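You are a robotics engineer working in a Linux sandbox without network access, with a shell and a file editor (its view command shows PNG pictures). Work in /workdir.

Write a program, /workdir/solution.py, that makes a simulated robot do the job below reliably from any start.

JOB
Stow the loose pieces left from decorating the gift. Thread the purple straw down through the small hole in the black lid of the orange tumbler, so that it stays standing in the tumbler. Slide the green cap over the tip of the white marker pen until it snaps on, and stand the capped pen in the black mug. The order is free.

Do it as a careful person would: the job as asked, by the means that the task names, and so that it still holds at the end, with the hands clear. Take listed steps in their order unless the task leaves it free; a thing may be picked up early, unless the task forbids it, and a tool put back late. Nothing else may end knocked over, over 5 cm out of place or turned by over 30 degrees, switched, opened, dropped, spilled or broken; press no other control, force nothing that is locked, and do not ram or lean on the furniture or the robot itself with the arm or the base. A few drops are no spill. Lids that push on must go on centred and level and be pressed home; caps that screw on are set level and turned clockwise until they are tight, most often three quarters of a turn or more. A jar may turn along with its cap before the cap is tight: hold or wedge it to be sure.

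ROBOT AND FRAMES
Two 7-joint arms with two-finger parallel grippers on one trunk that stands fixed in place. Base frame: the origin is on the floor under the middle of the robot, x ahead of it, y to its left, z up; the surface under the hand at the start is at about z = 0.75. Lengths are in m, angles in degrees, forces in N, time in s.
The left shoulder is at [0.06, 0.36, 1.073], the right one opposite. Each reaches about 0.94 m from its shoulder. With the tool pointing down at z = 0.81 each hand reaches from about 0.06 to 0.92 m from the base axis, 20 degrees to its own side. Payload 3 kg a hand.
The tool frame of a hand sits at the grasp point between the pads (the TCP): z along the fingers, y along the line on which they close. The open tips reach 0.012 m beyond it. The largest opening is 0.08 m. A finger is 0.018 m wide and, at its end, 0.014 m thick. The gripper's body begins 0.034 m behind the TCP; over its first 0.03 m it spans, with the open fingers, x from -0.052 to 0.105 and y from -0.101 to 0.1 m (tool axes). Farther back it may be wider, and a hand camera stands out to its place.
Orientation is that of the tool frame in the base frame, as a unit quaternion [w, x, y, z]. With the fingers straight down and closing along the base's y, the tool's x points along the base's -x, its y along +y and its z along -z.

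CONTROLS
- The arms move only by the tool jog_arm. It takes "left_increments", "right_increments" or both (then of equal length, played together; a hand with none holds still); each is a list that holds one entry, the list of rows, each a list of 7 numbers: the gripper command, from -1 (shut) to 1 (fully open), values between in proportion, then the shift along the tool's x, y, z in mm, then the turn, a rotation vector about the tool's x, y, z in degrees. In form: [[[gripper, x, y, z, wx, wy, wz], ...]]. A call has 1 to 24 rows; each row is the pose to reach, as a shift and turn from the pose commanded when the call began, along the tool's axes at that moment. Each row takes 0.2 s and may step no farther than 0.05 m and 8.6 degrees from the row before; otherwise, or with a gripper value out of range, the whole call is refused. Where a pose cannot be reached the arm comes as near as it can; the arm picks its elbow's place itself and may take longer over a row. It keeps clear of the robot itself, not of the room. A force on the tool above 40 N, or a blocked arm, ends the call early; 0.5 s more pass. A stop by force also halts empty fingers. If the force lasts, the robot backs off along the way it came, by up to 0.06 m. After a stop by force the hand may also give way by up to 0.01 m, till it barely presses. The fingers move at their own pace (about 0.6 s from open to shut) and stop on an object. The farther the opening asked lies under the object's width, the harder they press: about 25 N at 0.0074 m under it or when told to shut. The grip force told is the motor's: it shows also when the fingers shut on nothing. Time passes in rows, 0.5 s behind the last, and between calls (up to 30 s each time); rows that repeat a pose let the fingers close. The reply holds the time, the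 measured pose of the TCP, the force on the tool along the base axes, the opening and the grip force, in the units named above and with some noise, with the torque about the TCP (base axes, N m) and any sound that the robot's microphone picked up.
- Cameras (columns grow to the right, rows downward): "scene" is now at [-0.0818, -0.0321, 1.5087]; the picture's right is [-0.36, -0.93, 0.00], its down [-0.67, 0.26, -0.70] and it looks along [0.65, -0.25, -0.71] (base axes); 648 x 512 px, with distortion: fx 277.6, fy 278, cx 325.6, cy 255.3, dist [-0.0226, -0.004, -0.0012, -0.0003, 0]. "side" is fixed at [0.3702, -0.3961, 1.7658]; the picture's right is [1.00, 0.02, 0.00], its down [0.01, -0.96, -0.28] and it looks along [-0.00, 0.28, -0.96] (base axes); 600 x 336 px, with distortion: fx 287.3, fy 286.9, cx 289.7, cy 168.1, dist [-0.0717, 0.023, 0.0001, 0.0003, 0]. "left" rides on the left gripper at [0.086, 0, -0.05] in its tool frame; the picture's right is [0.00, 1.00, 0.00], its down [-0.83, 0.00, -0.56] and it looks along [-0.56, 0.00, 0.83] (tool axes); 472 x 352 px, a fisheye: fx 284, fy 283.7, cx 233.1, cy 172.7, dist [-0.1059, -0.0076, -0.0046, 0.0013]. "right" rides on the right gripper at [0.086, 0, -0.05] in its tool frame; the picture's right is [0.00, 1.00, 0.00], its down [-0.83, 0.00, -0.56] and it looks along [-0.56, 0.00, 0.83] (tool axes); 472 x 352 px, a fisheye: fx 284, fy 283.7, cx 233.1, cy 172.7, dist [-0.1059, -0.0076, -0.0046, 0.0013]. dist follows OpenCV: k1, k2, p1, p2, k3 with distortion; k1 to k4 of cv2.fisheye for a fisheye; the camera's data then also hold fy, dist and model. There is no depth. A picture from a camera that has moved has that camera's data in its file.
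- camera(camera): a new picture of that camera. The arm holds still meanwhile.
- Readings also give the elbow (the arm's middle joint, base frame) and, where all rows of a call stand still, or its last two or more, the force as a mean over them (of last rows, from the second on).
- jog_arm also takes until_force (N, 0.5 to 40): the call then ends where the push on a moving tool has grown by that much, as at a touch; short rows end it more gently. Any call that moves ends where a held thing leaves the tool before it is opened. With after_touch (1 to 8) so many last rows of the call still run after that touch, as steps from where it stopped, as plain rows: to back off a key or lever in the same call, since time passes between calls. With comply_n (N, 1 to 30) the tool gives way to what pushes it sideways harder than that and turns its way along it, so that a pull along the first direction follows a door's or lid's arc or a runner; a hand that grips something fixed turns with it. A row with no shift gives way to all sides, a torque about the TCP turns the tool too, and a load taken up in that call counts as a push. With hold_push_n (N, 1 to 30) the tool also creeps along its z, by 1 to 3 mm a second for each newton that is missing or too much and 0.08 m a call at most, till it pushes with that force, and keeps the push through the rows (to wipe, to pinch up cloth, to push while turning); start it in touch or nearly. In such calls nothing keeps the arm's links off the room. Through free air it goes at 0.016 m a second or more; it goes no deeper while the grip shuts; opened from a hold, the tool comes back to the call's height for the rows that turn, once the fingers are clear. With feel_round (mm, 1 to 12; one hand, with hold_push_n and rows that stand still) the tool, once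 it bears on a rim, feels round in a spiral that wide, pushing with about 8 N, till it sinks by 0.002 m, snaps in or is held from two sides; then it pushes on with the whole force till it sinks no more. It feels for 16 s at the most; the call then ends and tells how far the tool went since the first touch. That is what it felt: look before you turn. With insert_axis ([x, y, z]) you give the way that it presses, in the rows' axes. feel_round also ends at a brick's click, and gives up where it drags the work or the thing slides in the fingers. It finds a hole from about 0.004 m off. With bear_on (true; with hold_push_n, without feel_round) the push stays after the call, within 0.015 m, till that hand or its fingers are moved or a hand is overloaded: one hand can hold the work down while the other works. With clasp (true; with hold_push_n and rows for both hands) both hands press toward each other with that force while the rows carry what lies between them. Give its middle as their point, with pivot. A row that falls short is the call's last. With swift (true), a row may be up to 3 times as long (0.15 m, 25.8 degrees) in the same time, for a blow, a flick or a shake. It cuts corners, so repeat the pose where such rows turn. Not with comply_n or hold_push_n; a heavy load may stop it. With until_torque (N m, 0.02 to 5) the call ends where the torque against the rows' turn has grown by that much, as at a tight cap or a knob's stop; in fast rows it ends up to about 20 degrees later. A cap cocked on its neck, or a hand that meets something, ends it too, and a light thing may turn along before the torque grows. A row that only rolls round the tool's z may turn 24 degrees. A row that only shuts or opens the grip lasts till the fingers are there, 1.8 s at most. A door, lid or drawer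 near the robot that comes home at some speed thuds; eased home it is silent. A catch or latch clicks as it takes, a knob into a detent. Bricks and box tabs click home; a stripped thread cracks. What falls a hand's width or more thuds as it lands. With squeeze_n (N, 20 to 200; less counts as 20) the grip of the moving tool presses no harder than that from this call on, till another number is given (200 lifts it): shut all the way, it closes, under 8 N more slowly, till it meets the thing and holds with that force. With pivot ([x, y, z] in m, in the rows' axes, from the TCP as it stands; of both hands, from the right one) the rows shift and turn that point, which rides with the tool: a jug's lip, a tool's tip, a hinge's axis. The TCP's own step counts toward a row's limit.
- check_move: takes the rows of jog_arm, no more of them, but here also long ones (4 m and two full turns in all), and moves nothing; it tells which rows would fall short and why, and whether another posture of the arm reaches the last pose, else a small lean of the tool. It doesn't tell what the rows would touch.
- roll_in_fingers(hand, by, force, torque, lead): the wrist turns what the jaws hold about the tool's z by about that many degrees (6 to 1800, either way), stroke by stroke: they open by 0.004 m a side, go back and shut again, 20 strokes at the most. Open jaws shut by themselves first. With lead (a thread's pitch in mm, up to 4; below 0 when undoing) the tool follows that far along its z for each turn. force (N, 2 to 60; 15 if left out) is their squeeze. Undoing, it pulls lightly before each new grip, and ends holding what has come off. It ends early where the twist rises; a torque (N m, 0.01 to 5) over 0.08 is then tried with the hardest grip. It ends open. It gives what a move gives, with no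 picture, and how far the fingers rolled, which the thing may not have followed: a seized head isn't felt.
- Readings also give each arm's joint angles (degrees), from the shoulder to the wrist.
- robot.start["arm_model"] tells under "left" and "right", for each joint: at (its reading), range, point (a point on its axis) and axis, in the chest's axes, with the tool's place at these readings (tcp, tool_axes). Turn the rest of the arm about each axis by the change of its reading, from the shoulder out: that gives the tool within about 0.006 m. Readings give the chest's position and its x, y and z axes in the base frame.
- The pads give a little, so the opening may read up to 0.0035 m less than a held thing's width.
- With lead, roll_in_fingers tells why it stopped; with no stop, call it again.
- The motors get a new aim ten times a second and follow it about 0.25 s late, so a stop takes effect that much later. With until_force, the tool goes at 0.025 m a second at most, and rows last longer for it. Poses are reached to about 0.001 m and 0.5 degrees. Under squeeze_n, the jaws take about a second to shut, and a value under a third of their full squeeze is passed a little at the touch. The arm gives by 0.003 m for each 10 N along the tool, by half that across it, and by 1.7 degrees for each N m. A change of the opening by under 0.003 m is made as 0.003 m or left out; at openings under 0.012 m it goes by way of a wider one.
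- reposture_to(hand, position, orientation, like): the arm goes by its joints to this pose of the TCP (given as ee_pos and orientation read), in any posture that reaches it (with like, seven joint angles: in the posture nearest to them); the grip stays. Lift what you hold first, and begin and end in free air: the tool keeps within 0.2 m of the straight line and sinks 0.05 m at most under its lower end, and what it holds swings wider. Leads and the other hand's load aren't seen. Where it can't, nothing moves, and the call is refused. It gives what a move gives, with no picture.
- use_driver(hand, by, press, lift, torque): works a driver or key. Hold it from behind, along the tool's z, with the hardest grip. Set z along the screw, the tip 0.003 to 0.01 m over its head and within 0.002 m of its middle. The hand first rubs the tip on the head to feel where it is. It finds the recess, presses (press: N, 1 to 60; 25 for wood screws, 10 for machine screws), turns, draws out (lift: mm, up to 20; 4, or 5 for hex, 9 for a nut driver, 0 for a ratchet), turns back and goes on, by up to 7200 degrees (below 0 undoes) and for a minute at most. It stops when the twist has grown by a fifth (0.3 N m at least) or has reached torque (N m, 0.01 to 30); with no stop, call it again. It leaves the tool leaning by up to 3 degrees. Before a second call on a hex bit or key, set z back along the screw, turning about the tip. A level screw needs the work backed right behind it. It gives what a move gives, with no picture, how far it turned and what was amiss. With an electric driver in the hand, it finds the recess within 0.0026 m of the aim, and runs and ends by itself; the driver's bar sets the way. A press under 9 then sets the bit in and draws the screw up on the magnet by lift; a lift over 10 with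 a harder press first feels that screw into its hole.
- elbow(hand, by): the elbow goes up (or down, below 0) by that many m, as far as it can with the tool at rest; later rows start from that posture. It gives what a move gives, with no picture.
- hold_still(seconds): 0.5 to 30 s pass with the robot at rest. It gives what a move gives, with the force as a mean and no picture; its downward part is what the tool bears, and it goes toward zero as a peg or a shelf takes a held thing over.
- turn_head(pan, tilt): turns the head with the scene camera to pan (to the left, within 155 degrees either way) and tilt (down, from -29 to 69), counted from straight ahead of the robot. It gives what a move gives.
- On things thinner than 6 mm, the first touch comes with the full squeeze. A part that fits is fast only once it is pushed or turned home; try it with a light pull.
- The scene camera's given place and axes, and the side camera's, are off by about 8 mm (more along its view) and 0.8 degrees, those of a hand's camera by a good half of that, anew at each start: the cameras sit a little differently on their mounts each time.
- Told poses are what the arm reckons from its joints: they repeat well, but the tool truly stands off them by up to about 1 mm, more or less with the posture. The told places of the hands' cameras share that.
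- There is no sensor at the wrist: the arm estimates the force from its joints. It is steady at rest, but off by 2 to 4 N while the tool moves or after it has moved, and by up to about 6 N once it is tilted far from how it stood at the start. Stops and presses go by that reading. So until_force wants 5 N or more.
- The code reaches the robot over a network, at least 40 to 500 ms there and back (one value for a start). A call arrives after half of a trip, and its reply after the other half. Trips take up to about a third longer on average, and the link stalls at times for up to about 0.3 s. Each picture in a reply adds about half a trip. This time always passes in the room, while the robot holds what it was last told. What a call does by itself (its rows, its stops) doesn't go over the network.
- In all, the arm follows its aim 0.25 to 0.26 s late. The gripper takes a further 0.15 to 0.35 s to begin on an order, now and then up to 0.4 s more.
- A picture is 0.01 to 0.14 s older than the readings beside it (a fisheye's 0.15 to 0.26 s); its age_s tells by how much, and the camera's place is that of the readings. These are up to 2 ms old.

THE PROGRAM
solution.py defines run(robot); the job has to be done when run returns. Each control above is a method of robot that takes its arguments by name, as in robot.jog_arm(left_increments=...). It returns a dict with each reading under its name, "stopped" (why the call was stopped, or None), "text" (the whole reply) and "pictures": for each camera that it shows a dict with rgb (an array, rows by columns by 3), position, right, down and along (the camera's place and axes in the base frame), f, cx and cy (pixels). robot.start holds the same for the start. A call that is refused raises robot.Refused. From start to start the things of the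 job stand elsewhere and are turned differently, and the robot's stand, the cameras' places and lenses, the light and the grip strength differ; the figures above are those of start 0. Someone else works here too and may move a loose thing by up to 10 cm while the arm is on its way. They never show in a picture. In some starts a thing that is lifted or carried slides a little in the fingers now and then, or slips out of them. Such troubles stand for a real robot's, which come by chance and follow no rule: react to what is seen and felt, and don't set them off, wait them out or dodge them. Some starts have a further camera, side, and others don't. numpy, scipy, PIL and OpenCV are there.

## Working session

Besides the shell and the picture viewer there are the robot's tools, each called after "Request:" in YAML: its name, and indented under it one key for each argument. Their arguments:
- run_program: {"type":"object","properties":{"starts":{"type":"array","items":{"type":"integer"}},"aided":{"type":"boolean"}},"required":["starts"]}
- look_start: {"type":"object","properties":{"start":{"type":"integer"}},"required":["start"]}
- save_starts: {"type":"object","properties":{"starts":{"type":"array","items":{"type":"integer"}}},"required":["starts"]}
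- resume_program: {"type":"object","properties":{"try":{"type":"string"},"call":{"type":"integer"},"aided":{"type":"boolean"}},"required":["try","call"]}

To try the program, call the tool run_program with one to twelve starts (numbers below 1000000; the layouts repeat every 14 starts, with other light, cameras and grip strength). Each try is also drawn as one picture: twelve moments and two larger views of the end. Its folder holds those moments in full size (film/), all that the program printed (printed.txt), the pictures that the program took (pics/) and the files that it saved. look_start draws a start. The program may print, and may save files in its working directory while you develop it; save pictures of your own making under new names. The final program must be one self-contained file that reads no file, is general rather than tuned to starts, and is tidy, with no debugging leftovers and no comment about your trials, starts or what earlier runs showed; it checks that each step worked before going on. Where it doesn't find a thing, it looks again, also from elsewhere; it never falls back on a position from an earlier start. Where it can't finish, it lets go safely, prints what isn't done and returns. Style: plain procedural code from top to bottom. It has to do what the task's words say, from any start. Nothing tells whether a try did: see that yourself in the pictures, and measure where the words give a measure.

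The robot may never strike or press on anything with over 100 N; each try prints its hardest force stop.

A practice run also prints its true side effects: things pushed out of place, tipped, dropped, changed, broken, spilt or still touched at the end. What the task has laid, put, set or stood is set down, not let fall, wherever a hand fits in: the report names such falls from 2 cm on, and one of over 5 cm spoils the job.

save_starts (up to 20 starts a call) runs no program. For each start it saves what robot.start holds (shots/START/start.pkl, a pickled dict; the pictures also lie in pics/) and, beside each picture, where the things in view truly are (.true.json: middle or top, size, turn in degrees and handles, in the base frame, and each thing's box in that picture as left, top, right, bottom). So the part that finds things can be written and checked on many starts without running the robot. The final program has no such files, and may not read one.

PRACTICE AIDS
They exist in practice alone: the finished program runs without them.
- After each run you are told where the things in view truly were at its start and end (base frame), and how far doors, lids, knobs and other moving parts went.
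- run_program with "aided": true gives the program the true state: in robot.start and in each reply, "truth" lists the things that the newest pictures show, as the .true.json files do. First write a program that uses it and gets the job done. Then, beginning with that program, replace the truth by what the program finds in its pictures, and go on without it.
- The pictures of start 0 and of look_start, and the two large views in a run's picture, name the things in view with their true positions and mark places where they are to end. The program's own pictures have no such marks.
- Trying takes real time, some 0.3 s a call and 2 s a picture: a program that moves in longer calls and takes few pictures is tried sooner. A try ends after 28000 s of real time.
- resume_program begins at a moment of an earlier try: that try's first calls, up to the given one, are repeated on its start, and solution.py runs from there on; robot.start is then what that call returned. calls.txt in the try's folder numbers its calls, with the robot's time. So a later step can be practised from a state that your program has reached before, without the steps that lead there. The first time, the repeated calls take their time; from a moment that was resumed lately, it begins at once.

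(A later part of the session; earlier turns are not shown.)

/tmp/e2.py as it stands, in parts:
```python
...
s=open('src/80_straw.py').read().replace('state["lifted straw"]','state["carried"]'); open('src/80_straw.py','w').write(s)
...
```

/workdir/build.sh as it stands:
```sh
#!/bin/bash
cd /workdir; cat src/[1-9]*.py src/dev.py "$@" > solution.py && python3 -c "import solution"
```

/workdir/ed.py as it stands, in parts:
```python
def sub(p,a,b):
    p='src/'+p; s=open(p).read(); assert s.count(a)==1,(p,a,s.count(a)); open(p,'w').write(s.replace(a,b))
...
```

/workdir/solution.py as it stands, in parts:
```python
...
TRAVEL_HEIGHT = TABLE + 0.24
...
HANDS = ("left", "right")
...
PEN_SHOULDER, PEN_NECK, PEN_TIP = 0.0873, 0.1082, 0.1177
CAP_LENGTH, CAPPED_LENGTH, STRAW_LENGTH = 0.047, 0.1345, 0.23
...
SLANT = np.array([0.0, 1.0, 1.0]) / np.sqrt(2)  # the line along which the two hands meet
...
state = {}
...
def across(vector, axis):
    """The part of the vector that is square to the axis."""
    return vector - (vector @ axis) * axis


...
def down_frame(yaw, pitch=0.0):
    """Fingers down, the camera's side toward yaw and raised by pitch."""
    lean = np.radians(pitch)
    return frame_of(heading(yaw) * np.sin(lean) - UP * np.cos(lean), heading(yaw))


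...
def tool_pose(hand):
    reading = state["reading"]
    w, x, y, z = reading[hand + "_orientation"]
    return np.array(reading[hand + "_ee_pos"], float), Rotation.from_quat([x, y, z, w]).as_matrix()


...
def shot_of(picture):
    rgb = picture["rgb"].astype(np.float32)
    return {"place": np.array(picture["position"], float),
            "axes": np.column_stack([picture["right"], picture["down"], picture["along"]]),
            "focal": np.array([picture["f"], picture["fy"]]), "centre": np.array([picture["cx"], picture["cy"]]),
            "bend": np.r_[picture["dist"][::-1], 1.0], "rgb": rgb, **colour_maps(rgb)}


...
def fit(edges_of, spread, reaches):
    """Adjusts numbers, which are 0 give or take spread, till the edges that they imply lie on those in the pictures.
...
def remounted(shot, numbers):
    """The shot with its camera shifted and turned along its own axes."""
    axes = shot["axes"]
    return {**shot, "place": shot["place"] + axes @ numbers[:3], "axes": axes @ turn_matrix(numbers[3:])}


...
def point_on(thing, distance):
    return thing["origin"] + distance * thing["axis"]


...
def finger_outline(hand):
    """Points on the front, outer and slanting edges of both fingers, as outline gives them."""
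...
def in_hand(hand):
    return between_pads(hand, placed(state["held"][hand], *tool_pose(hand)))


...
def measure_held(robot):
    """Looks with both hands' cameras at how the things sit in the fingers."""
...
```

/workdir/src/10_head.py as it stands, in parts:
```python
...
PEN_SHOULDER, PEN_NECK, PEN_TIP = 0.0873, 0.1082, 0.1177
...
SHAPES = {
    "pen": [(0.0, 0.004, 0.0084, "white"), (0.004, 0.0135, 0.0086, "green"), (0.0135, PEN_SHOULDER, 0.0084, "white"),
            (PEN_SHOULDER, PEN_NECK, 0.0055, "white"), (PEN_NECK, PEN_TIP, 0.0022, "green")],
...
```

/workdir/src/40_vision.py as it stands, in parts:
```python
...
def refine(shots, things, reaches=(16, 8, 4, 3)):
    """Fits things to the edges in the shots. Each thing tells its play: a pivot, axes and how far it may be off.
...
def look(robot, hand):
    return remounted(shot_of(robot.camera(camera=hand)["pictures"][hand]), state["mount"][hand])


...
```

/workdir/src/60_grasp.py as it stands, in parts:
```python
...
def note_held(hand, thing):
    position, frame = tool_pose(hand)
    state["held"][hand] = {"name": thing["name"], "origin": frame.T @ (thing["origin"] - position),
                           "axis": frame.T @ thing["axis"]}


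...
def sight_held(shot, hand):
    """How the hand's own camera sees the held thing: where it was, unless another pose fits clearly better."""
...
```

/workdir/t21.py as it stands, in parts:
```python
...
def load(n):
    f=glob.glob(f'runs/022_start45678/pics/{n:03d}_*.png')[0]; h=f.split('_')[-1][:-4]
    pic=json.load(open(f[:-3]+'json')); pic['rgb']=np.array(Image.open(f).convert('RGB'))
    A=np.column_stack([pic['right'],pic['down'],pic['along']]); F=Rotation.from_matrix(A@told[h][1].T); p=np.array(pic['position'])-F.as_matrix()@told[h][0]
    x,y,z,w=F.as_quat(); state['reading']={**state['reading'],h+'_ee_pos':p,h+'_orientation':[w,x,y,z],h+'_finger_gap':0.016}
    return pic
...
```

View /workdir/v/m.png

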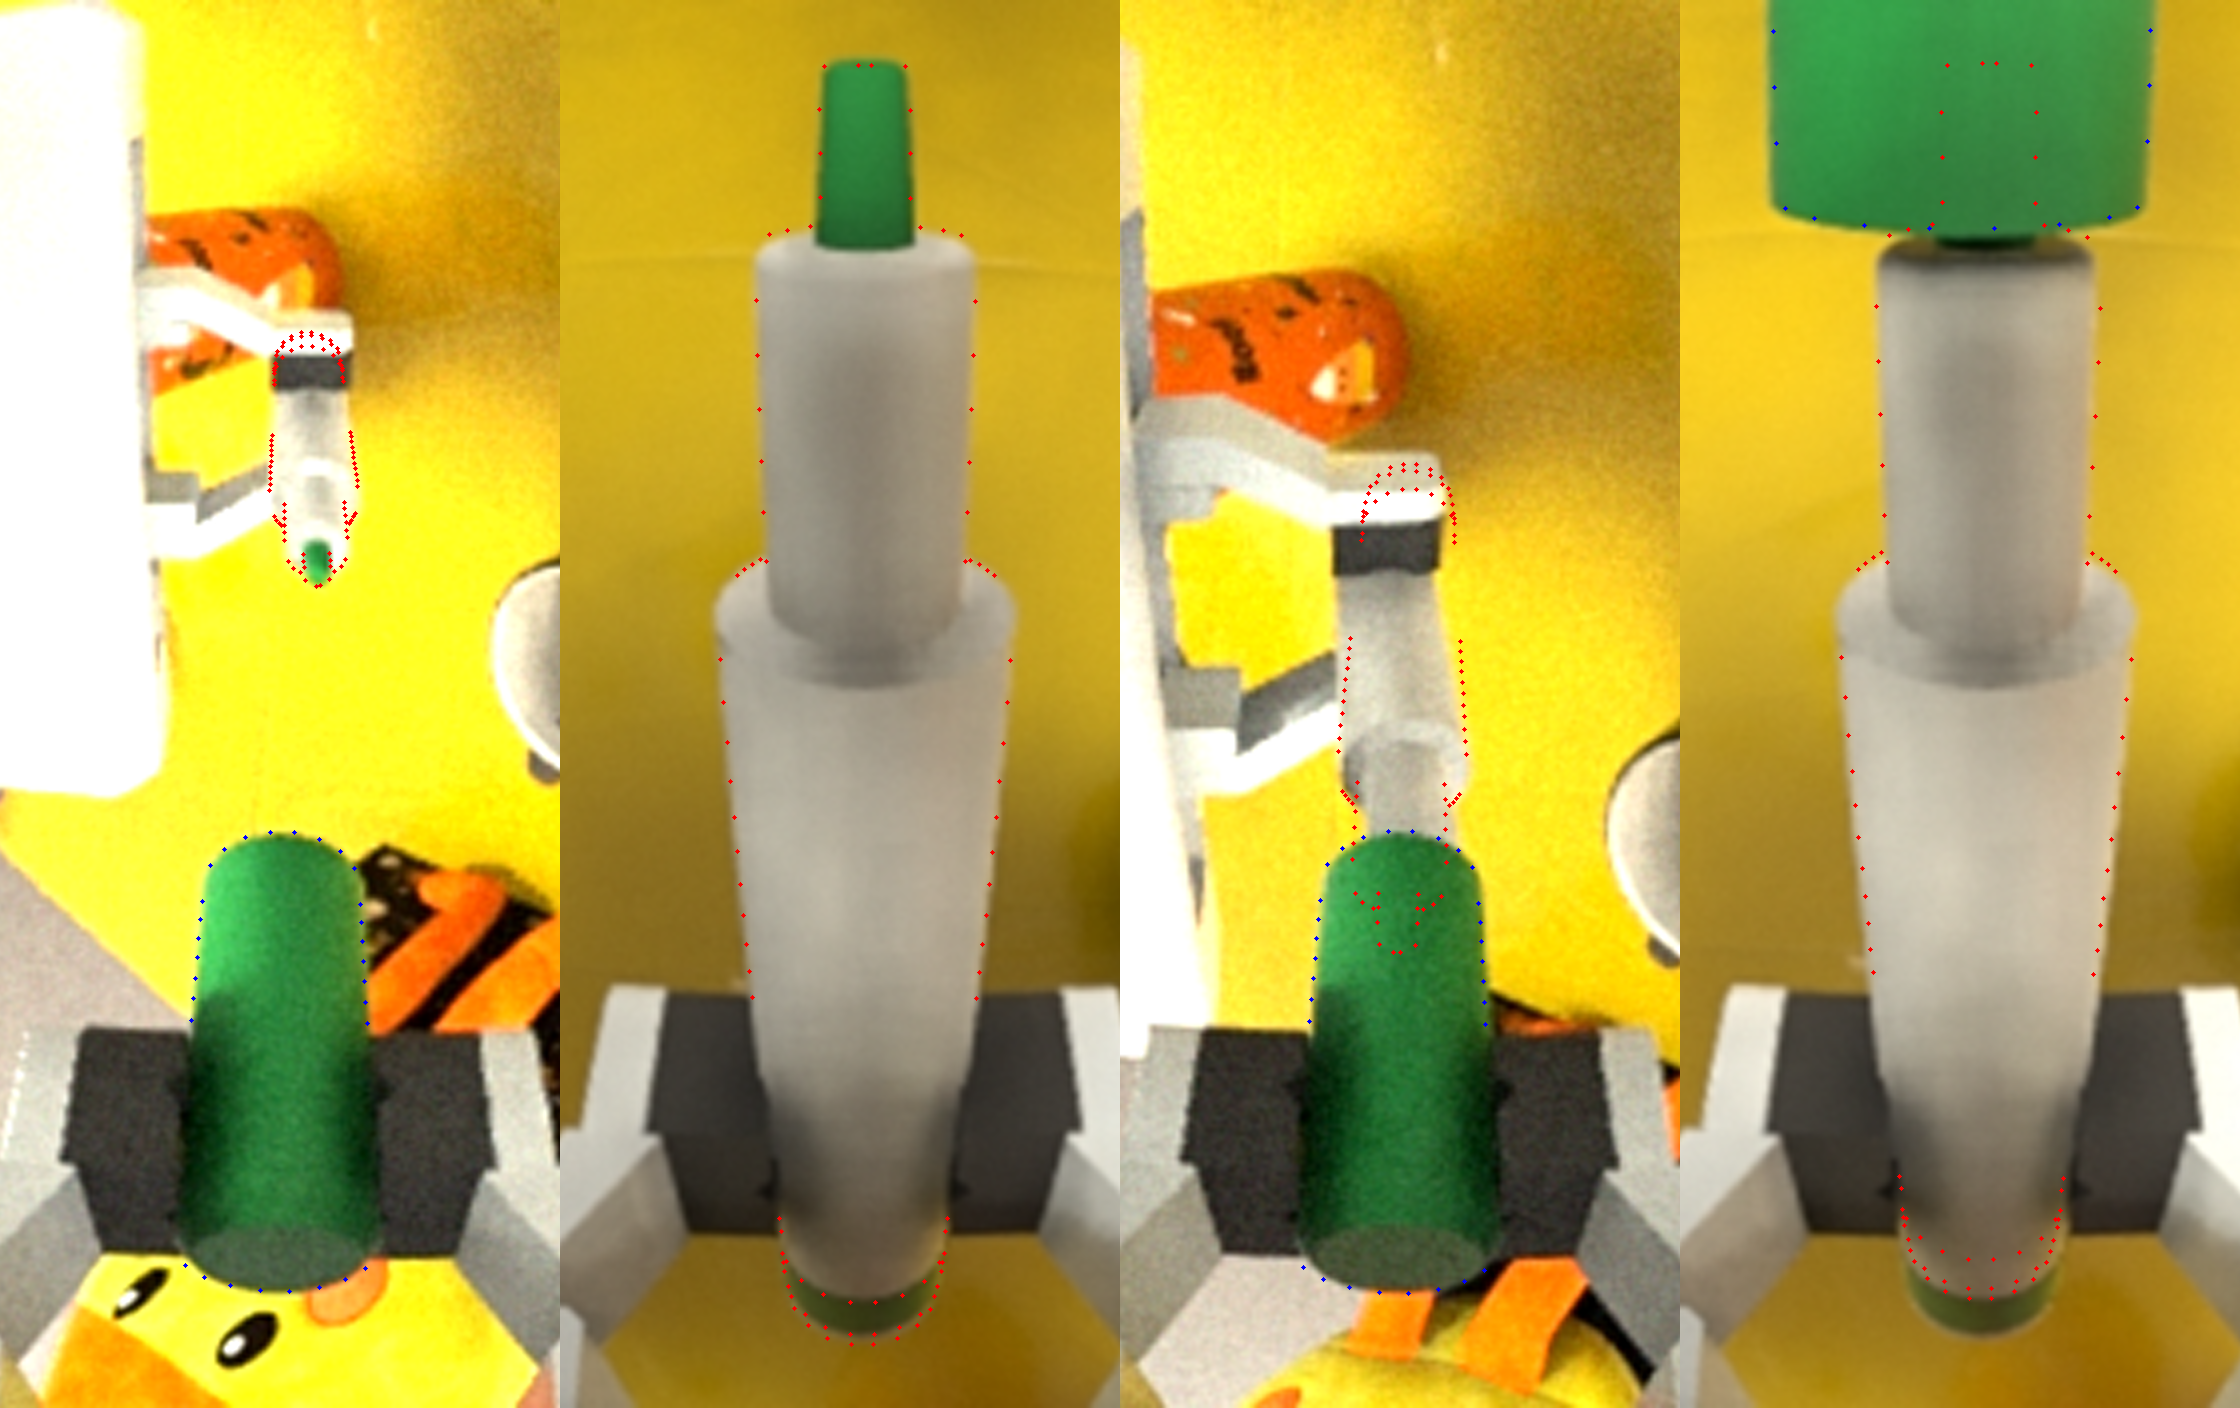

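```bash
cd /workdir && cat > t22.py <<'EOF'
import pickle, json, glob, sys, numpy as np
from scipy.spatial.transform import Rotation
np.set_printoptions(precision=4,suppress=True,linewidth=200)
for run in ['026_start45678']+[p.split('/')[1] for p in sorted(glob.glob('runs/01[5-8]*/calls.pkl'))][:4]:
    calls=pickle.load(open(f'runs/{run}/calls.pkl','rb')); s=calls[0][2]
    for h in ('left','right'):
        w,x,y,z=s[h+'_orientation']; F=Rotation.from_quat([x,y,z,w]).as_matrix(); p=np.array(s[h+'_ee_pos']); pic=s['pictures'][h]
        print(run,h,F.T@(np.array(pic['position'])-p),(F.T@np.column_stack([pic['right'],pic['down'],pic['along']])).ravel())
for c in pickle.load(open('runs/026_start45678/calls.pkl','rb')):
    t=[t for t in c[2].get('truth',[]) if t['name']=='marker pen']
    if t: print(t); break
EOF
python3 t22.py; ls runs | cut -d_ -f1 | uniq -c | tr '\n' ' '; nproc
```

```text
026_start45678 left [ 0.0862  0.0004 -0.0516] [ 0.     -0.8278 -0.561   1.     -0.0008  0.0011 -0.0013 -0.561   0.8278]
026_start45678 right [ 0.0861 -0.0004 -0.0516] [ 0.0015 -0.8277 -0.5612  1.      0.0007  0.0017 -0.0011 -0.5612  0.8277]
015_start30 left [ 0.0865  0.     -0.0517] [ 0.0001 -0.8265 -0.5629  1.      0.0001  0.0002 -0.0001 -0.5629  0.8265]
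015_start30 right [ 0.0865  0.     -0.052 ] [-0.0008 -0.8272 -0.562   1.     -0.0011  0.0002 -0.0008 -0.562   0.8272]
015_start31 left [ 0.0862  0.0004 -0.052 ] [ 0.0009 -0.8266 -0.5628  1.      0.0006  0.0006 -0.0001 -0.5628  0.8266]
015_start31 right [ 0.086  -0.0001 -0.0516] [ 0.0001 -0.8265 -0.563   1.     -0.0003  0.0005 -0.0006 -0.563   0.8265]
015_start33 left [ 0.0858 -0.0001 -0.0519] [-0.0012 -0.8263 -0.5632  1.     -0.0012 -0.0005 -0.0003 -0.5632  0.8263]
015_start33 right [ 0.0862  0.0002 -0.0516] [-0.0015 -0.8261 -0.5636  1.     -0.0013 -0.001   0.     -0.5636  0.8261]
015_start36 left [ 0.0858 -0.0001 -0.0518] [ 0.0008 -0.8264 -0.563   1.      0.0014 -0.0007  0.0013 -0.563   0.8264]
015_start36 right [ 0.0863 -0.0001 -0.0519] [-0.001  -0.8264 -0.5631  1.     -0.0002 -0.0015  0.0011 -0.5631  0.8264]
[{'name': 'marker pen', 'centre': [0.449, 0.179, 0.758], 'size': [0.017, 0.016, 0.118], 'yaw': 1.0, 'tilt': 90, 'foot_top_z': [0.748, 0.769]}]
      1 002       1 003       1 004       2 005       1 006       4 007       8 008       2 009       8 010       4 011       4 012       1 013       1 014       9 015       7 016       4 017       5 018       7 019       1 020       8 021       8 022       1 023       1 024       1 025       1 026 2
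```

```bash
cd /workdir && cat > t23.py <<'EOF'
# builds the capping episodes: caps.pkl = [(run, mounts, [(n_left, n_right)...])]
import pickle, json, glob, sys, numpy as np
from PIL import Image
import solution as S
from solution import *
TOLD=(np.array([0.0862,0,-0.0518]),np.array([[0,-0.8265,-0.5629],[1,0,0],[0,-0.5629,0.8265]]))
def pose_of(pic):
    A=np.column_stack([pic['right'],pic['down'],pic['along']]); F=Rotation.from_matrix(A@TOLD[1].T)
    return np.array(pic['position'])-F.as_matrix()@TOLD[0],F
def load(f,gap=0.016):
    h=f.split('_')[-1][:-4]
    pic=json.load(open(f[:-3]+'json')); pic['rgb']=np.array(Image.open(f).convert('RGB'))
    p,F=pose_of(pic); x,y,z,w=F.as_quat()
    state['reading']={**state.get('reading',{}),h+'_ee_pos':p,h+'_orientation':[w,x,y,z],h+'_finger_gap':gap}
    return pic
if __name__=='__main__':
    out=[]
    for run in sorted(glob.glob('runs/0[12]*')):
        fs=[f for f in sorted(glob.glob(run+'/pics/*.png')) if f.endswith(('left.png','right.png')) and '/000_' not in f]
        ps=[pose_of(json.load(open(f[:-3]+'json'))) for f in fs]
        mounts={}
        for h in HANDS:
            best=(0,None)
            for f,(p,F) in list(zip(fs,ps))[:6]:
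                if f.endswith(h+'.png') and abs(p[2]-TRAVEL_HEIGHT)<0.004 and np.abs(F.as_matrix()-down_frame(180,33)).max()<0.03:
                    shot=shot_of(load(f,0.0799)); edges=finger_outline(h)
                    numbers,(share,)=fit(lambda own:[(remounted(shot,own),*edges)],[0.005]*3+[0.007]*3,(30,15,6,3,3))
                    if share>best[0]: best=(share,numbers)
            mounts[h]=best[1]
        if any(m is None for m in mounts.values()): print(run,'no calibration'); continue
        eps=[]
        for i in range(len(fs)-1):
            if fs[i].endswith('left.png') and fs[i+1].endswith('right.png') and int(fs[i+1].split('/')[-1][:3])==int(fs[i].split('/')[-1][:3])+1:
                (pl,Fl),(pr,Fr)=ps[i],ps[i+1]
                if Fr.as_matrix()[:,0]@SLANT>0.85 and Fl.as_matrix()[:,2]@SLANT<-0.85 and np.linalg.norm(pl-pr)<0.22:
                    if np.linalg.norm(pl-pr)>0.18: eps.append([])
                    if eps: eps[-1].append((fs[i],fs[i+1]))
        print(run,[len(e) for e in eps])
        out+=[(run,mounts,e) for e in eps if len(e)>=3]
    pickle.dump(out,open('caps.pkl','wb')); print(len(out))
EOF
python3 t23.py | tr '\n' ';' | sed 's/runs\///g'
```

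```text
010_start0 [4];010_start1 [4];010_start10 [];010_start2 [];010_start4 [13];010_start6 [4];010_start7 [3];010_start9 [3];011_start14 [];011_start17 [];011_start22 [];011_start26 [];012_start10 [];012_start2 [3];012_start4 [3];012_start7 [1, 3];013_start7 no calibration;014_start7 no calibration;015_start30 [3];015_start31 [3];015_start33 [4];015_start36 [3];015_start37 [3];015_start38 [3];015_start39 [3];015_start40 [6];015_start41 [4];016_start1 [];016_start10 [];016_start11 [3];016_start12 [1, 3];016_start3 [5];016_start5 [1];016_start6 [1, 3];017_start1 [1, 3];017_start10 [3];017_start5 [1, 3];017_start7 [1, 3];018_start0 [3];018_start12 [1];018_start13 [3];018_start7 [1];018_start8 [3];019_start42 [3];019_start43 [3];019_start44 [3];019_start45 [3];019_start46 [6];019_start47 [3];019_start48 [3];020_start42 [];021_start49 [3];021_start50 [3];021_start51 [3];021_start52 [3];021_start53 [3];021_start54 [4];021_start55 [3];021_start56 [3];022_start1001 [3];022_start123456 [4];022_start2346 [3];022_start250001 [1, 1];022_start30117 [4];022_start45678 [11, 11, 11, 2];022_start500010 [3];022_start77777 [4];023_start250001 no calibration;024_start250001 no calibration;025_start250001 no calibration;026_start45678 [];53;
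```

```bash
cd /workdir && cat > t24.py <<'EOF'
import pickle, sys, numpy as np, importlib
from multiprocessing import Pool
import solution as S
from solution import *
import t23
S.dprint=lambda *a:None
np.set_printoptions(precision=1,suppress=True,linewidth=200,sign=' ',floatmode='fixed')
class R2:
    def __init__(s,pair): s.p={'left':t23.load(pair[0]),'right':t23.load(pair[1])}
    def camera(s,camera): return {'pictures':s.p}
def begin(mounts):
    state.update(mount=mounts,grip={h:-1 for h in HANDS})
    state['held']={'left':{'name':'cap','origin':np.array([0,0,-0.009]),'axis':np.array([0,0,1.])},'right':{'name':'pen','origin':np.array([-0.0355,0,0.0047]),'axis':np.array([1.,0,0])}}
def episode(e):
    run,mounts,pairs=e; begin(mounts); rows=[]
    for pair in pairs[:6]:
        try: S.measure_held(R2(pair))
        except RuntimeError as t: print(run,t); break
        pen,cap=state['held']['right'],state['held']['left']
        F=tool_pose('right')[1]
        off=F.T@(point_on(in_hand('left'),CAP_LENGTH)-point_on(in_hand('right'),PEN_NECK))
        off=across(off,pen['axis'])
        # what the estimate alone contributes to the offset (y,z in the right tool)
        est=F.T@tool_pose('left')[1]@point_on(cap,CAP_LENGTH)-point_on(pen,PEN_NECK)
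        rows.append(np.r_[1000*point_on(pen,PEN_NECK),np.degrees(pen['axis'][2]),1000*point_on(cap,CAP_LENGTH),np.degrees(cap['axis'][0]),1000*off[1:]])
    return run,np.array(rows)
if __name__=='__main__':
    E=pickle.load(open('caps.pkl','rb'))
    res=Pool(2).map(episode,E)
    pickle.dump(res,open(sys.argv[1],'wb'))
    D=[]
    for run,r in res:
        if len(r)<3: continue
        d=r[2:]-r[1]
        D.append(d[np.argmax(np.abs(d[:,2]))])
        print(run[5:].ljust(16),r[1][:8],'drift',D[-1][[1,2,3,4,5,7]],'off',r[2:,8:].ravel()[:8])
    D=np.array(D); print('rms drift neck y z, tilt, mouth x y, tilt',np.round(np.sqrt((D[:,[1,2,3,4,5,7]]**2).mean(0)),2).tolist())
EOF
time python3 t24.py v/base.pkl
```

```text
010_start0       [73.4 -0.2  3.1  0.3 -0.8 -0.5 51.9 -2.2] drift [-0.3 -0.1 -0.1 -0.7 -0.0  0.3] off [-5.4  0.3 -0.8  0.7]
010_start1       [73.1  0.3  3.4  1.0 -0.4 -0.0 35.2  0.2] drift [-0.1 -0.3 -0.3  0.0 -0.1  0.5] off [-6.9 -0.6 -0.0  0.2]
010_start4       [71.1  0.2  0.7 -0.7 -1.5 -0.3 36.9 -1.6] drift [-0.0 -0.1 -0.3 -1.8  0.1 -4.8] off [-2.9 -0.2 -8.9  0.4 -2.7  0.2 -4.5  0.2]
010_start6       [73.2 -0.2  2.2  0.1 -2.3  0.1 37.6 -1.9] drift [ 0.2 -1.7 -4.2  0.3 -0.2  0.3] off [-1.9 -0.0 -0.2  1.9]
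010_start7       [72.4 -0.2  2.4 -0.1 -0.3  0.1 37.5 -0.1] drift [-0.0 -0.5 -0.7 -0.0 -0.3  0.1] off [-0.2  0.4]
010_start9       [62.8 -0.8  1.9 -0.8 -1.0 -0.2 37.7 -1.3] drift [-0.1 -0.2  0.2  0.1  0.1  0.8] off [-0.4  0.5]
012_start2       [72.6 -0.5  3.7  1.3 -0.8 -0.3 48.6 -1.6] drift [-0.0 -0.2 -0.1  0.2 -0.1  0.4] off [ 0.2 -0.5]
012_start4       [70.0 -0.0  0.9 -0.8 -1.2 -0.3 36.7 -1.6] drift [ 0.1 -0.3 -0.4  0.4  0.0  0.0] off [-0.1  0.1]
012_start7       [73.6 -0.3  1.5 -0.0 -2.2  0.1 40.0 -0.9] drift [-0.1 -0.2 -0.2 -0.4 -0.2  0.1] off [-0.5  0.5]
015_start30      [75.0  0.0  7.1  3.6 -0.3 -0.4 36.3 -3.3] drift [-0.1  0.1 -0.3 -0.9 -0.1  0.2] off [ 0.5 -0.1]
015_start31      [72.6 -0.5  3.6 -0.3 -1.2 -0.4 36.7 -0.3] drift [ 0.0 -0.2 -0.1 -0.3 -0.1  0.2] off [ 0.0  0.1]
015_start33      [72.5  0.3  4.0 -0.2 -0.2 -0.2 35.6 -2.3] drift [-0.2 -0.6 -0.4 -0.6 -0.1  1.0] off [ 1.4  0.8 -0.3 -0.7]
015_start36      [74.2  0.5  3.5 -0.0 -1.4  0.1 40.6 -3.0] drift [-0.2 -0.2 -0.2 -0.4 -0.1 -0.1] off [ 0.7 -0.3]
015_start37      [74.3 -0.5  3.1 -0.9 -0.1 -0.4 37.0 -0.4] drift [-0.2 -0.3  0.1  0.1 -0.2  0.4] off [-0.0  0.3]
015_start38      [72.8 -0.3  2.7 -0.5 -1.3 -0.1 36.4 -2.2] drift [-0.2 -0.2 -0.2 -0.5 -0.0  0.3] off [-0.0  0.7]
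015_start39      [65.6 -0.2  2.5 -0.5 -0.8 -0.1 36.8 -1.5] drift [-0.1 -0.0  0.1 -0.1 -0.1  1.1] off [ 0.0 -0.8]
015_start40      [72.4 -0.6  2.9 -0.5 -3.2 -0.3 36.5 -1.9] drift [ 0.2 -0.6 -0.7 -0.1  0.1  1.5] off [-0.8  0.2 -1.2  0.1 -0.4 -0.1 -0.1 -0.7]
015_start41      [73.9 -0.1  3.6 -0.2 -3.4 -0.2 41.3 -3.3] drift [-0.1 -0.3 -0.0  3.7  0.2  2.1] off [ 1.6  0.5  0.1  0.3]
016_start11      [73.3  0.2  3.5  0.3 -0.3  0.0 36.0 -0.7] drift [-0.2  0.1  0.1 -0.8 -0.2  1.0] off [ 0.7  0.5]
016_start12      [72.1 -0.4  3.5  0.3  1.1 -0.2 36.3 -0.7] drift [-0.1 -0.1 -0.1 -0.2 -0.0 -0.7] off [ 1.3 -0.2]
016_start3       [73.3 -0.7  3.2 -0.2  0.4 -0.2 51.0 -3.8] drift [-0.1 -1.6 -4.0  0.1  0.0  1.9] off [-0.3  1.7 -0.1 -0.9  0.4 -1.0]
016_start6       [63.4  0.1  3.6  0.3 -1.8 -0.0 36.9 -0.2] drift [-0.1 -0.1 -0.2  0.0 -0.1  0.4] off [ 0.5  0.2]
017_start1       [71.7 -0.1  3.2 -0.2 -0.6  0.1 35.3  0.2] drift [ 0.0 -0.2 -0.4 -0.1 -0.3  0.4] off [-0.4 -0.9]
017_start10      [72.8  0.1  3.0 -0.5  1.7  0.0 36.2 -1.5] drift [-0.1 -0.1 -0.1 -0.3 -0.1 -0.0] off [-0.7 -0.2]
017_start5       [72.9 -0.5  3.7  0.5  0.8 -0.1 35.9 -3.1] drift [-0.0  0.0  0.0 -0.2 -0.1 -0.4] off [-0.3 -0.1]
017_start7       [72.5 -0.1  3.6  0.1  0.0  0.2 36.4 -0.8] drift [-0.1 -0.1 -0.1 -0.0 -0.1  0.6] off [ 0.3  0.1]
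018_start0       [73.7 -0.3  3.1 -0.3 -1.0 -0.3 37.2 -1.3] drift [ 0.1 -0.1 -0.3  0.1 -0.2  1.0] off [-0.1 -0.2]
018_start13      [72.6  0.3  3.0  0.2 -0.6 -0.1 36.2 -2.5] drift [-0.2  0.0 -0.1 -0.5 -0.1  0.8] off [ 0.6  0.6]
018_start8       [72.1 -0.6  3.1  0.2 -0.3 -0.2 36.9 -0.3] drift [ 0.0  0.1 -0.0  0.2 -0.1  0.5] off [-0.1  0.3]
019_start42      [71.7 -0.4  3.1  0.2 -1.1 -0.5 36.1 -1.7] drift [-0.3 -0.1 -0.1 -0.8 -0.1  0.1] off [ 0.5 -0.1]
019_start43      [73.4  0.4  4.0  0.3 -1.6 -0.3 36.9 -2.0] drift [-0.4 -0.2 -0.1 -1.0 -0.3  1.9] off [ 0.8  0.3]
019_start44      [71.7 -0.8  3.6 -0.3 -0.3 -0.6 37.2 -1.1] drift [ 0.0 -0.1 -0.1  0.7  0.0 -0.1] off [-1.0 -0.0]
019_start45      [73.6 -0.2  3.7 -0.1 -0.6 -0.1 35.1 -1.9] drift [-0.1 -0.1 -0.0 -0.4 -0.0  1.4] off [ 0.9 -0.0]
019_start46      [72.3 -0.1  3.1  0.2 -0.4 -0.3 40.9 -0.5] drift [-0.0 -0.3 -0.1 -0.2  0.1 -1.3] off [-0.5  0.6 -1.0  0.3  0.2  0.1 -0.6  0.2]
019_start47      [74.5  0.7  3.6 -0.2  1.0 -0.0 36.3 -0.3] drift [-0.2  0.0  0.0 -0.3 -0.3  0.3] off [-0.1  0.1]
019_start48      [72.4 -0.4  1.7 -0.9 -1.2 -0.1 36.9 -1.8] drift [ 0.1 -0.2 -0.4  0.4 -0.1 -1.9] off [-0.5  0.4]
021_start49      [72.0 -0.4  2.6 -0.3 -3.3 -0.5 36.5 -2.9] drift [ 0.2  0.1 -0.1  0.6 -0.1 -0.3] off [ 1.3 -0.0]
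021_start50      [72.2 -0.2  3.0  0.2 -0.7 -0.2 36.7 -2.4] drift [-0.1 -0.5 -0.8  0.4 -0.1  2.2] off [ 0.2 -0.2]
021_start51      [71.3 -0.7  2.2 -0.2 -0.1 -0.2 35.7 -0.5] drift [ 0.0  0.2  0.1  0.1 -0.1  0.1] off [ 0.5  0.5]
021_start52      [71.6 -0.5  2.6 -0.5 -1.0 -0.2 36.5 -0.0] drift [ 0.1 -0.1 -0.1  0.2  0.0 -0.1] off [-0.6  0.4]
021_start53      [65.9 -0.6  3.4 -0.1 -0.3 -0.3 35.9  0.1] drift [ 0.1 -0.5 -0.0 -0.0 -0.0  0.1] off [-0.1 -0.2]
021_start54      [71.8 -0.3  3.0  0.5 -0.8 -0.1 35.9 -2.7] drift [-0.0 -0.5 -0.7  0.3 -0.1 -1.1] off [-0.0 -0.2 -0.4  1.2]
021_start55      [70.1  0.0  4.4  0.0 -0.2 -0.2 35.6 -0.8] drift [-0.1 -0.2 -0.0 -1.0 -0.0 -0.5] off [ 1.0  0.3]
021_start56      [71.6 -0.4  2.1  0.2 -0.6 -0.2 35.9 -2.5] drift [ 0.1 -1.7 -4.5 -0.8 -0.0 -1.0] off [-0.6  2.2]
022_start1001    [73.7 -0.3  2.8 -0.4 -0.3 -0.2 53.1 -1.9] drift [-0.0 -0.1 -0.3 -0.2 -0.1  0.5] off [ 0.5  0.5]
022_start123456  [72.8 -0.3  2.9  0.2 -0.2 -0.5 35.4 -1.4] drift [-0.0 -0.2 -0.3 -0.8 -0.1  1.4] off [ 1.5 -0.2  0.0  0.1]
022_start2346    [72.1 -0.4  3.8  0.2 -1.3 -0.1 36.7 -0.3] drift [-0.1 -0.1 -0.1 -0.5 -0.2  0.2] off [ 0.8  0.3]
022_start30117   [72.3 -0.3  3.0  0.2 -0.3 -0.4 36.2 -2.8] drift [-0.3 -0.3 -0.0 -0.5  0.0  2.0] off [ 0.6  0.3 -1.3 -0.3]
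022_start45678   [70.9 -0.7  2.3 -0.2 -1.1 -0.1 37.0 -2.0] drift [ 0.2 -1.9 -4.0  0.6 -0.1  0.7] off [-0.0  0.4 -0.6 -0.3 -1.4  0.1 -0.6 -0.5]
022_start45678   [68.4 -0.6  2.4  0.1  0.1 -0.1 35.9 -0.7] drift [-0.0 -2.2 -4.1 -0.5 -0.2  0.1] off [-0.0  0.6 -0.4  1.2 -1.3 -0.0 -0.8 -0.1]
022_start45678   [72.0 -0.7  2.3  0.0  0.3 -0.2 38.3 -2.6] drift [ 0.1 -2.0 -4.3  0.2  0.1  0.6] off [ 0.2  0.6 -1.3  0.3 -1.2 -0.3 -2.0 -0.1]
022_start500010  [72.1 -0.6  3.0  0.5 -0.8 -0.4 36.6  0.1] drift [ 0.0 -0.1  0.1  0.1 -0.1  0.2] off [ 0.6 -0.2]
022_start77777   [72.4 -0.7  2.9 -0.6 -2.2 -0.2 36.3 -0.9] drift [ 0.0  0.2  0.2 -0.1  0.0  0.2] off [ 0.1 -0.1 -0.5 -0.0]
rms drift neck y z, tilt, mouth x y, tilt [0.14, 0.66, 1.43, 0.72, 0.14, 1.12]
real	1m36.636s
user	2m56.551s
sys	0m10.799s
```

```bash
cd /workdir && cat > t25.py <<'EOF'
from t24 import *
E=pickle.load(open('caps.pkl','rb'))
np.set_printoptions(precision=4,suppress=True,linewidth=200)
for run,mounts,pairs in E:
    if run[5:] in ('021_start56','010_start6','016_start3'):
        begin(mounts); print(run)
        for pair in pairs[:3]:
            r=R2(pair); shots={h:look(r,h) for h in HANDS}
            for h in HANDS: sight_held(shots[h],h)
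            print(' own ',state['held']['right']['origin'],state['held']['right']['axis'])
            for hand, thing in zip(HANDS, refine(list(shots.values()), [in_hand(hand) for hand in HANDS], (16, 8, 4, 3))): note_held(hand, thing)
            print(' both',state['held']['right']['origin'],state['held']['right']['axis'],thing['shares'])
EOF
python3 t25.py
```

```text
runs/010_start6
 own  [-0.0344  0.0000  0.0084] [ 0.9975  0.0005 -0.0703]
 both [-0.0350 -0.0003  0.0019] [ 1.0000 -0.0007  0.0018] [ 0.5386  0.5851]
 own  [-0.0344 -0.0001  0.0084] [ 0.9976  0.0025 -0.0699]
 both [-0.0350 -0.0003  0.0020] [ 1.0000  0.0015  0.0019] [ 0.3968  0.5910]
 own  [-0.0345 -0.0002  0.0083] [ 0.9977  0.0041 -0.0680]
 both [-0.0350 -0.0005  0.0019] [ 1.0000  0.0016  0.0043] [ 0.3313  0.5745]
runs/016_start3
 own  [-0.0343  0.0000  0.0098] [ 0.9973 -0.0024 -0.0729]
 both [-0.0347 -0.0003  0.0040] [ 1.0000 -0.0035 -0.0072] [ 0.5006  0.5717]
 own  [-0.0344 -0.0001  0.0099] [ 0.9975 -0.0017 -0.0709]
 both [-0.0349 -0.0003  0.0037] [ 1.0000 -0.0029 -0.0043] [ 0.3894  0.5846]
 own  [-0.0347 -0.0003  0.0100] [ 0.9976 -0.0003 -0.0689]
 both [-0.0346 -0.0005  0.0096] [ 0.9973 -0.0022 -0.0740] [ 0.1596  0.5313]
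runs/021_start56
 own  [-0.0358  0.0002  0.0087] [ 0.9970 -0.0025 -0.0778]
 both [-0.0365 -0.0002  0.0022] [ 1.0000 -0.0009  0.0006] [ 0.5010  0.5926]
 own  [-0.0359 -0.0001  0.0087] [ 0.9972 -0.0003 -0.0743]
 both [-0.0366 -0.0004  0.0018] [ 1.0000 -0.0004  0.0027] [ 0.3830  0.5892]
 own  [-0.0361 -0.0003  0.0088] [ 0.9974  0.0015 -0.0726]
 both [-0.0362 -0.0003  0.0087] [ 0.9971 -0.0003 -0.0756] [ 0.1489  0.5470]
```

```bash
cd /workdir && cp -r src src_021 && python3 - <<'EOF'
from ed import *
sub('src/10_head.py','''"pen": [(0.0, 0.004, 0.0084, "white"), (0.004, 0.0135, 0.0086, "green"), (0.0135, PEN_SHOULDER, 0.0084, "white"),''','''"pen": [(0.004, 0.0135, 0.0086, "green"), (0.0135, PEN_SHOULDER, 0.0084, "white"),''')
EOF
cat ed.py; ./build.sh && python3 t24.py v/v1.pkl | cut -c1-170
```

```text
def sub(p,a,b):
    p='src/'+p; s=open(p).read(); assert s.count(a)==1,(p,a,s.count(a)); open(p,'w').write(s.replace(a,b))
def redo(p,name,new):
    """replace the whole top-level function"""
    import re
    p='src/'+p; s=open(p).read(); a=s.index('def '+name+'(')
    m=re.search(r'\n\n\n(def |# ---)',s[a:]); b=a+m.start() if m else len(s.rstrip('\n'))
    open(p,'w').write(s[:a]+new.strip('\n')+s[b:] if new else s[:a]+s[b:].lstrip('\n'))
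010_start0       [73.4 -0.2  3.1  0.3 -0.8 -0.5 51.9 -2.2] drift [-0.3 -0.1 -0.1 -0.7 -0.0  0.3] off [-5.4  0.3 -0.8  0.7]
010_start1       [73.1  0.3  3.4  1.0 -0.4 -0.0 35.2  0.2] drift [-0.1 -0.3 -0.3  0.0 -0.1  0.5] off [-6.9 -0.6 -0.0  0.2]
010_start4       [71.1  0.2  0.7 -0.7 -1.5 -0.3 36.9 -1.6] drift [-0.0 -0.1 -0.3 -1.8  0.1 -4.8] off [-2.9 -0.2 -8.9  0.4 -2.7  0.2 -4.5  0.2]
010_start6       [73.2 -0.2  2.2  0.1 -2.3  0.1 37.6 -1.9] drift [ 0.2 -1.7 -4.2  0.3 -0.2  0.3] off [-1.9 -0.0 -0.2  1.9]
010_start7       [72.4 -0.2  2.4 -0.1 -0.3  0.1 37.5 -0.1] drift [-0.0 -0.5 -0.7 -0.0 -0.3  0.1] off [-0.2  0.4]
010_start9       [62.8 -0.8  1.9 -0.8 -1.0 -0.2 37.7 -1.3] drift [-0.1 -0.2  0.2  0.1  0.1  0.8] off [-0.4  0.5]
012_start2       [72.6 -0.5  3.7  1.3 -0.8 -0.3 48.6 -1.6] drift [-0.0 -0.2 -0.1  0.2 -0.1  0.4] off [ 0.2 -0.5]
012_start4       [70.0 -0.0  0.9 -0.8 -1.2 -0.3 36.7 -1.6] drift [ 0.1 -0.3 -0.4  0.4  0.0  0.0] off [-0.1  0.1]
012_start7       [73.6 -0.3  1.5 -0.0 -2.2  0.1 40.0 -0.9] drift [-0.1 -0.2 -0.2 -0.4 -0.2  0.1] off [-0.5  0.5]
015_start30      [75.0  0.0  7.1  3.6 -0.3 -0.4 36.3 -3.3] drift [-0.1  0.1 -0.3 -0.9 -0.1  0.2] off [ 0.5 -0.1]
015_start31      [72.6 -0.5  3.6 -0.3 -1.2 -0.4 36.7 -0.3] drift [ 0.0 -0.2 -0.1 -0.3 -0.1  0.2] off [ 0.0  0.1]
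015_start33      [72.5  0.3  4.0 -0.2 -0.2 -0.2 35.6 -2.3] drift [-0.2 -0.6 -0.4 -0.6 -0.1  1.0] off [ 1.4  0.8 -0.3 -0.7]
015_start36      [74.2  0.5  3.5 -0.0 -1.4  0.1 40.6 -3.0] drift [-0.2 -0.2 -0.2 -0.4 -0.1 -0.1] off [ 0.7 -0.3]
015_start37      [74.3 -0.5  3.1 -0.9 -0.1 -0.4 37.0 -0.4] drift [-0.2 -0.3  0.1  0.1 -0.2  0.4] off [-0.0  0.3]
015_start38      [72.8 -0.3  2.7 -0.5 -1.3 -0.1 36.4 -2.2] drift [-0.2 -0.2 -0.2 -0.5 -0.0  0.3] off [-0.0  0.7]
015_start39      [65.6 -0.2  2.5 -0.5 -0.8 -0.1 36.8 -1.5] drift [-0.1 -0.0  0.1 -0.1 -0.1  1.1] off [ 0.0 -0.8]
015_start40      [72.4 -0.6  2.9 -0.5 -3.2 -0.3 36.5 -1.9] drift [ 0.2 -0.6 -0.7 -0.1  0.1  1.5] off [-0.8  0.2 -1.2  0.1 -0.4 -0.1 -0.1 -0.7]
015_start41      [73.9 -0.1  3.6 -0.2 -3.4 -0.2 41.3 -3.3] drift [-0.1 -0.3 -0.0  3.7  0.2  2.1] off [ 1.6  0.5  0.1  0.3]
016_start11      [73.3  0.2  3.5  0.3 -0.3  0.0 36.0 -0.7] drift [-0.2  0.1  0.1 -0.8 -0.2  1.0] off [ 0.7  0.5]
016_start12      [72.1 -0.4  3.5  0.3  1.1 -0.2 36.3 -0.7] drift [-0.1 -0.1 -0.1 -0.2 -0.0 -0.7] off [ 1.3 -0.2]
016_start3       [73.3 -0.7  3.2 -0.2  0.4 -0.2 51.0 -3.8] drift [-0.1 -1.6 -4.0  0.1  0.0  1.9] off [-0.3  1.7 -0.1 -0.9  0.4 -1.0]
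016_start6       [63.4  0.1  3.6  0.3 -1.8 -0.0 36.9 -0.2] drift [-0.1 -0.1 -0.2  0.0 -0.1  0.4] off [ 0.5  0.2]
017_start1       [71.7 -0.1  3.2 -0.2 -0.6  0.1 35.3  0.2] drift [ 0.0 -0.2 -0.4 -0.1 -0.3  0.4] off [-0.4 -0.9]
017_start10      [72.8  0.1  3.0 -0.5  1.7  0.0 36.2 -1.5] drift [-0.1 -0.1 -0.1 -0.3 -0.1 -0.0] off [-0.7 -0.2]
017_start5       [72.9 -0.5  3.7  0.5  0.8 -0.1 35.9 -3.1] drift [-0.0  0.0  0.0 -0.2 -0.1 -0.4] off [-0.3 -0.1]
017_start7       [72.5 -0.1  3.6  0.1  0.0  0.2 36.4 -0.8] drift [-0.1 -0.1 -0.1 -0.0 -0.1  0.6] off [ 0.3  0.1]
018_start0       [73.7 -0.3  3.1 -0.3 -1.0 -0.3 37.2 -1.3] drift [ 0.1 -0.1 -0.3  0.1 -0.2  1.0] off [-0.1 -0.2]
018_start13      [72.6  0.3  3.0  0.2 -0.6 -0.1 36.2 -2.5] drift [-0.2  0.0 -0.1 -0.5 -0.1  0.8] off [ 0.6  0.6]
018_start8       [72.1 -0.6  3.1  0.2 -0.3 -0.2 36.9 -0.3] drift [ 0.0  0.1 -0.0  0.2 -0.1  0.5] off [-0.1  0.3]
019_start42      [71.7 -0.4  3.1  0.2 -1.1 -0.5 36.1 -1.7] drift [-0.3 -0.1 -0.1 -0.8 -0.1  0.1] off [ 0.5 -0.1]
019_start43      [73.4  0.4  4.0  0.3 -1.6 -0.3 36.9 -2.0] drift [-0.4 -0.2 -0.1 -1.0 -0.3  1.9] off [ 0.8  0.3]
019_start44      [71.7 -0.8  3.6 -0.3 -0.3 -0.6 37.2 -1.1] drift [ 0.0 -0.1 -0.1  0.7  0.0 -0.1] off [-1.0 -0.0]
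019_start45      [73.6 -0.2  3.7 -0.1 -0.6 -0.1 35.1 -1.9] drift [-0.1 -0.1 -0.0 -0.4 -0.0  1.4] off [ 0.9 -0.0]
019_start46      [72.3 -0.1  3.1  0.2 -0.4 -0.3 40.9 -0.5] drift [-0.0 -0.3 -0.1 -0.2  0.1 -1.3] off [-0.5  0.6 -1.0  0.3  0.2  0.1 -0.6  0.2]
019_start47      [74.5  0.7  3.6 -0.2  1.0 -0.0 36.3 -0.3] drift [-0.2  0.0  0.0 -0.3 -0.3  0.3] off [-0.1  0.1]
019_start48      [72.4 -0.4  1.7 -0.9 -1.2 -0.1 36.9 -1.8] drift [ 0.1 -0.2 -0.4  0.4 -0.1 -1.9] off [-0.5  0.4]
021_start49      [72.0 -0.4  2.6 -0.3 -3.3 -0.5 36.5 -2.9] drift [ 0.2  0.1 -0.1  0.6 -0.1 -0.3] off [ 1.3 -0.0]
021_start50      [72.2 -0.2  3.0  0.2 -0.7 -0.2 36.7 -2.4] drift [-0.1 -0.5 -0.8  0.4 -0.1  2.2] off [ 0.2 -0.2]
021_start51      [71.3 -0.7  2.2 -0.2 -0.1 -0.2 35.7 -0.5] drift [ 0.0  0.2  0.1  0.1 -0.1  0.1] off [ 0.5  0.5]
021_start52      [71.6 -0.5  2.6 -0.5 -1.0 -0.2 36.5 -0.0] drift [ 0.1 -0.1 -0.1  0.2  0.0 -0.1] off [-0.6  0.4]
021_start53      [65.9 -0.6  3.4 -0.1 -0.3 -0.3 35.9  0.1] drift [ 0.1 -0.5 -0.0 -0.0 -0.0  0.1] off [-0.1 -0.2]
021_start54      [71.8 -0.3  3.0  0.5 -0.8 -0.1 35.9 -2.7] drift [-0.0 -0.5 -0.7  0.3 -0.1 -1.1] off [-0.0 -0.2 -0.4  1.2]
021_start55      [70.1  0.0  4.4  0.0 -0.2 -0.2 35.6 -0.8] drift [-0.1 -0.2 -0.0 -1.0 -0.0 -0.5] off [ 1.0  0.3]
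021_start56      [71.6 -0.4  2.1  0.2 -0.6 -0.2 35.9 -2.5] drift [ 0.1 -1.7 -4.5 -0.8 -0.0 -1.0] off [-0.6  2.2]
022_start1001    [73.7 -0.3  2.8 -0.4 -0.3 -0.2 53.1 -1.9] drift [-0.0 -0.1 -0.3 -0.2 -0.1  0.5] off [ 0.5  0.5]
022_start123456  [72.8 -0.3  2.9  0.2 -0.2 -0.5 35.4 -1.4] drift [-0.0 -0.2 -0.3 -0.8 -0.1  1.4] off [ 1.5 -0.2  0.0  0.1]
022_start2346    [72.1 -0.4  3.8  0.2 -1.3 -0.1 36.7 -0.3] drift [-0.1 -0.1 -0.1 -0.5 -0.2  0.2] off [ 0.8  0.3]
022_start30117   [72.3 -0.3  3.0  0.2 -0.3 -0.4 36.2 -2.8] drift [-0.3 -0.3 -0.0 -0.5  0.0  2.0] off [ 0.6  0.3 -1.3 -0.3]
022_start45678   [70.9 -0.7  2.3 -0.2 -1.1 -0.1 37.0 -2.0] drift [ 0.2 -1.9 -4.0  0.6 -0.1  0.7] off [-0.0  0.4 -0.6 -0.3 -1.4  0.1 -0.6 -0.5]
022_start45678   [68.4 -0.6  2.4  0.1  0.1 -0.1 35.9 -0.7] drift [-0.0 -2.2 -4.1 -0.5 -0.2  0.1] off [-0.0  0.6 -0.4  1.2 -1.3 -0.0 -0.8 -0.1]
022_start45678   [72.0 -0.7  2.3  0.0  0.3 -0.2 38.3 -2.6] drift [ 0.1 -2.0 -4.3  0.2  0.1  0.6] off [ 0.2  0.6 -1.3  0.3 -1.2 -0.3 -2.0 -0.1]
022_start500010  [72.1 -0.6  3.0  0.5 -0.8 -0.4 36.6  0.1] drift [ 0.0 -0.1  0.1  0.1 -0.1  0.2] off [ 0.6 -0.2]
022_start77777   [72.4 -0.7  2.9 -0.6 -2.2 -0.2 36.3 -0.9] drift [ 0.0  0.2  0.2 -0.1  0.0  0.2] off [ 0.1 -0.1 -0.5 -0.0]
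rms drift neck y z, tilt, mouth x y, tilt [0.14, 0.66, 1.43, 0.72, 0.14, 1.12]Traceback (most recent call last):
  File "<stdin>", line 2, in <module>
  File "/workdir/ed.py", line 2, in sub
    p='src/'+p; s=open(p).read(); assert s.count(a)==1,(p,a,s.count(a)); open(p,'w').write(s.replace(a,b))
                  ~~~~^^^
FileNotFoundError: [Errno 2] No such file or directory: 'src/src/10_head.py'
```

```bash
cd /workdir && python3 - <<'EOF'
from ed import *
sub('10_head.py','''"pen": [(0.0, 0.004, 0.0084, "white"), (0.004, 0.0135, 0.0086, "green"), (0.0135, PEN_SHOULDER, 0.0084, "white"),''','''"pen": [(0.004, 0.0135, 0.0086, "green"), (0.0135, PEN_SHOULDER, 0.0084, "white"),''')
s=open('t24.py').read()
s=s.replace("        print(run[5:].ljust(16)","        if np.abs(D[-1][[1,2]]).max()>0.55 or np.abs(D[-1][[4,5]]).max()>1.2 or abs(r[1][3])>1.2: print(run[5:].ljust(16)")
s+='''    A=np.array([r[1] for _,r in res if len(r)>2]); print('median',np.median(A,0)[:8],'mad',np.round(np.median(np.abs(A-np.median(A,0)),0)[:8],2).tolist(),'median drift',np.round(np.median(D,0)[:8],2).tolist())\n'''
open('t24.py','w').write(s)
EOF
./build.sh && python3 t24.py v/v1.pkl | cut -c1-230
```

```text
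010_start4       [71.1  0.2  0.8 -0.3 -1.6 -0.4 36.9 -1.6] drift [-0.0  0.2  0.1 -4.2  0.1 -9.5] off [-2.9 -0.5 -8.9 -0.3 -1.8 -0.2 -3.4 -0.3]
012_start2       [72.6 -0.6  4.1  2.4 -0.7 -0.4 48.5 -1.5] drift [ 0.1  0.0  0.2  0.1 -0.0  0.4] off [ 0.1 -1.3]
015_start30      [75.2  0.0  7.5  4.4 -0.4 -0.5 36.3 -3.5] drift [-0.2  0.3  0.1 -0.7 -0.2  0.0] off [ 0.5 -0.8]
015_start31      [72.5 -0.3  3.5 -0.1  2.9 -0.5 36.8  0.7] drift [-0.1 -0.1  0.0 -4.4 -0.1 -0.7] off [ 0.0 -0.0]
015_start41      [74.1 -0.1  3.6  0.2 -2.7 -0.4 40.5 -3.3] drift [-0.1 -0.2  0.1  3.2  0.2  2.0] off [ 1.6  0.2 -0.0  0.1]
021_start56      [71.6 -0.4  2.3  0.5 -2.3 -0.4 37.9 -3.7] drift [-0.3  0.1  0.2  1.4 -0.0  1.9] off [-0.6  0.0]
rms drift neck y z, tilt, mouth x y, tilt [0.14, 0.19, 0.19, 1.06, 0.13, 1.62]
median [72.5 -0.3  3.1  0.3 -0.7 -0.3 36.6 -1.3] mad [0.76, 0.22, 0.49, 0.27, 0.44, 0.14, 0.55, 0.86] median drift [0.28, -0.07, 0.01, 0.06, -0.13, -0.07, -0.05, 0.36]
```

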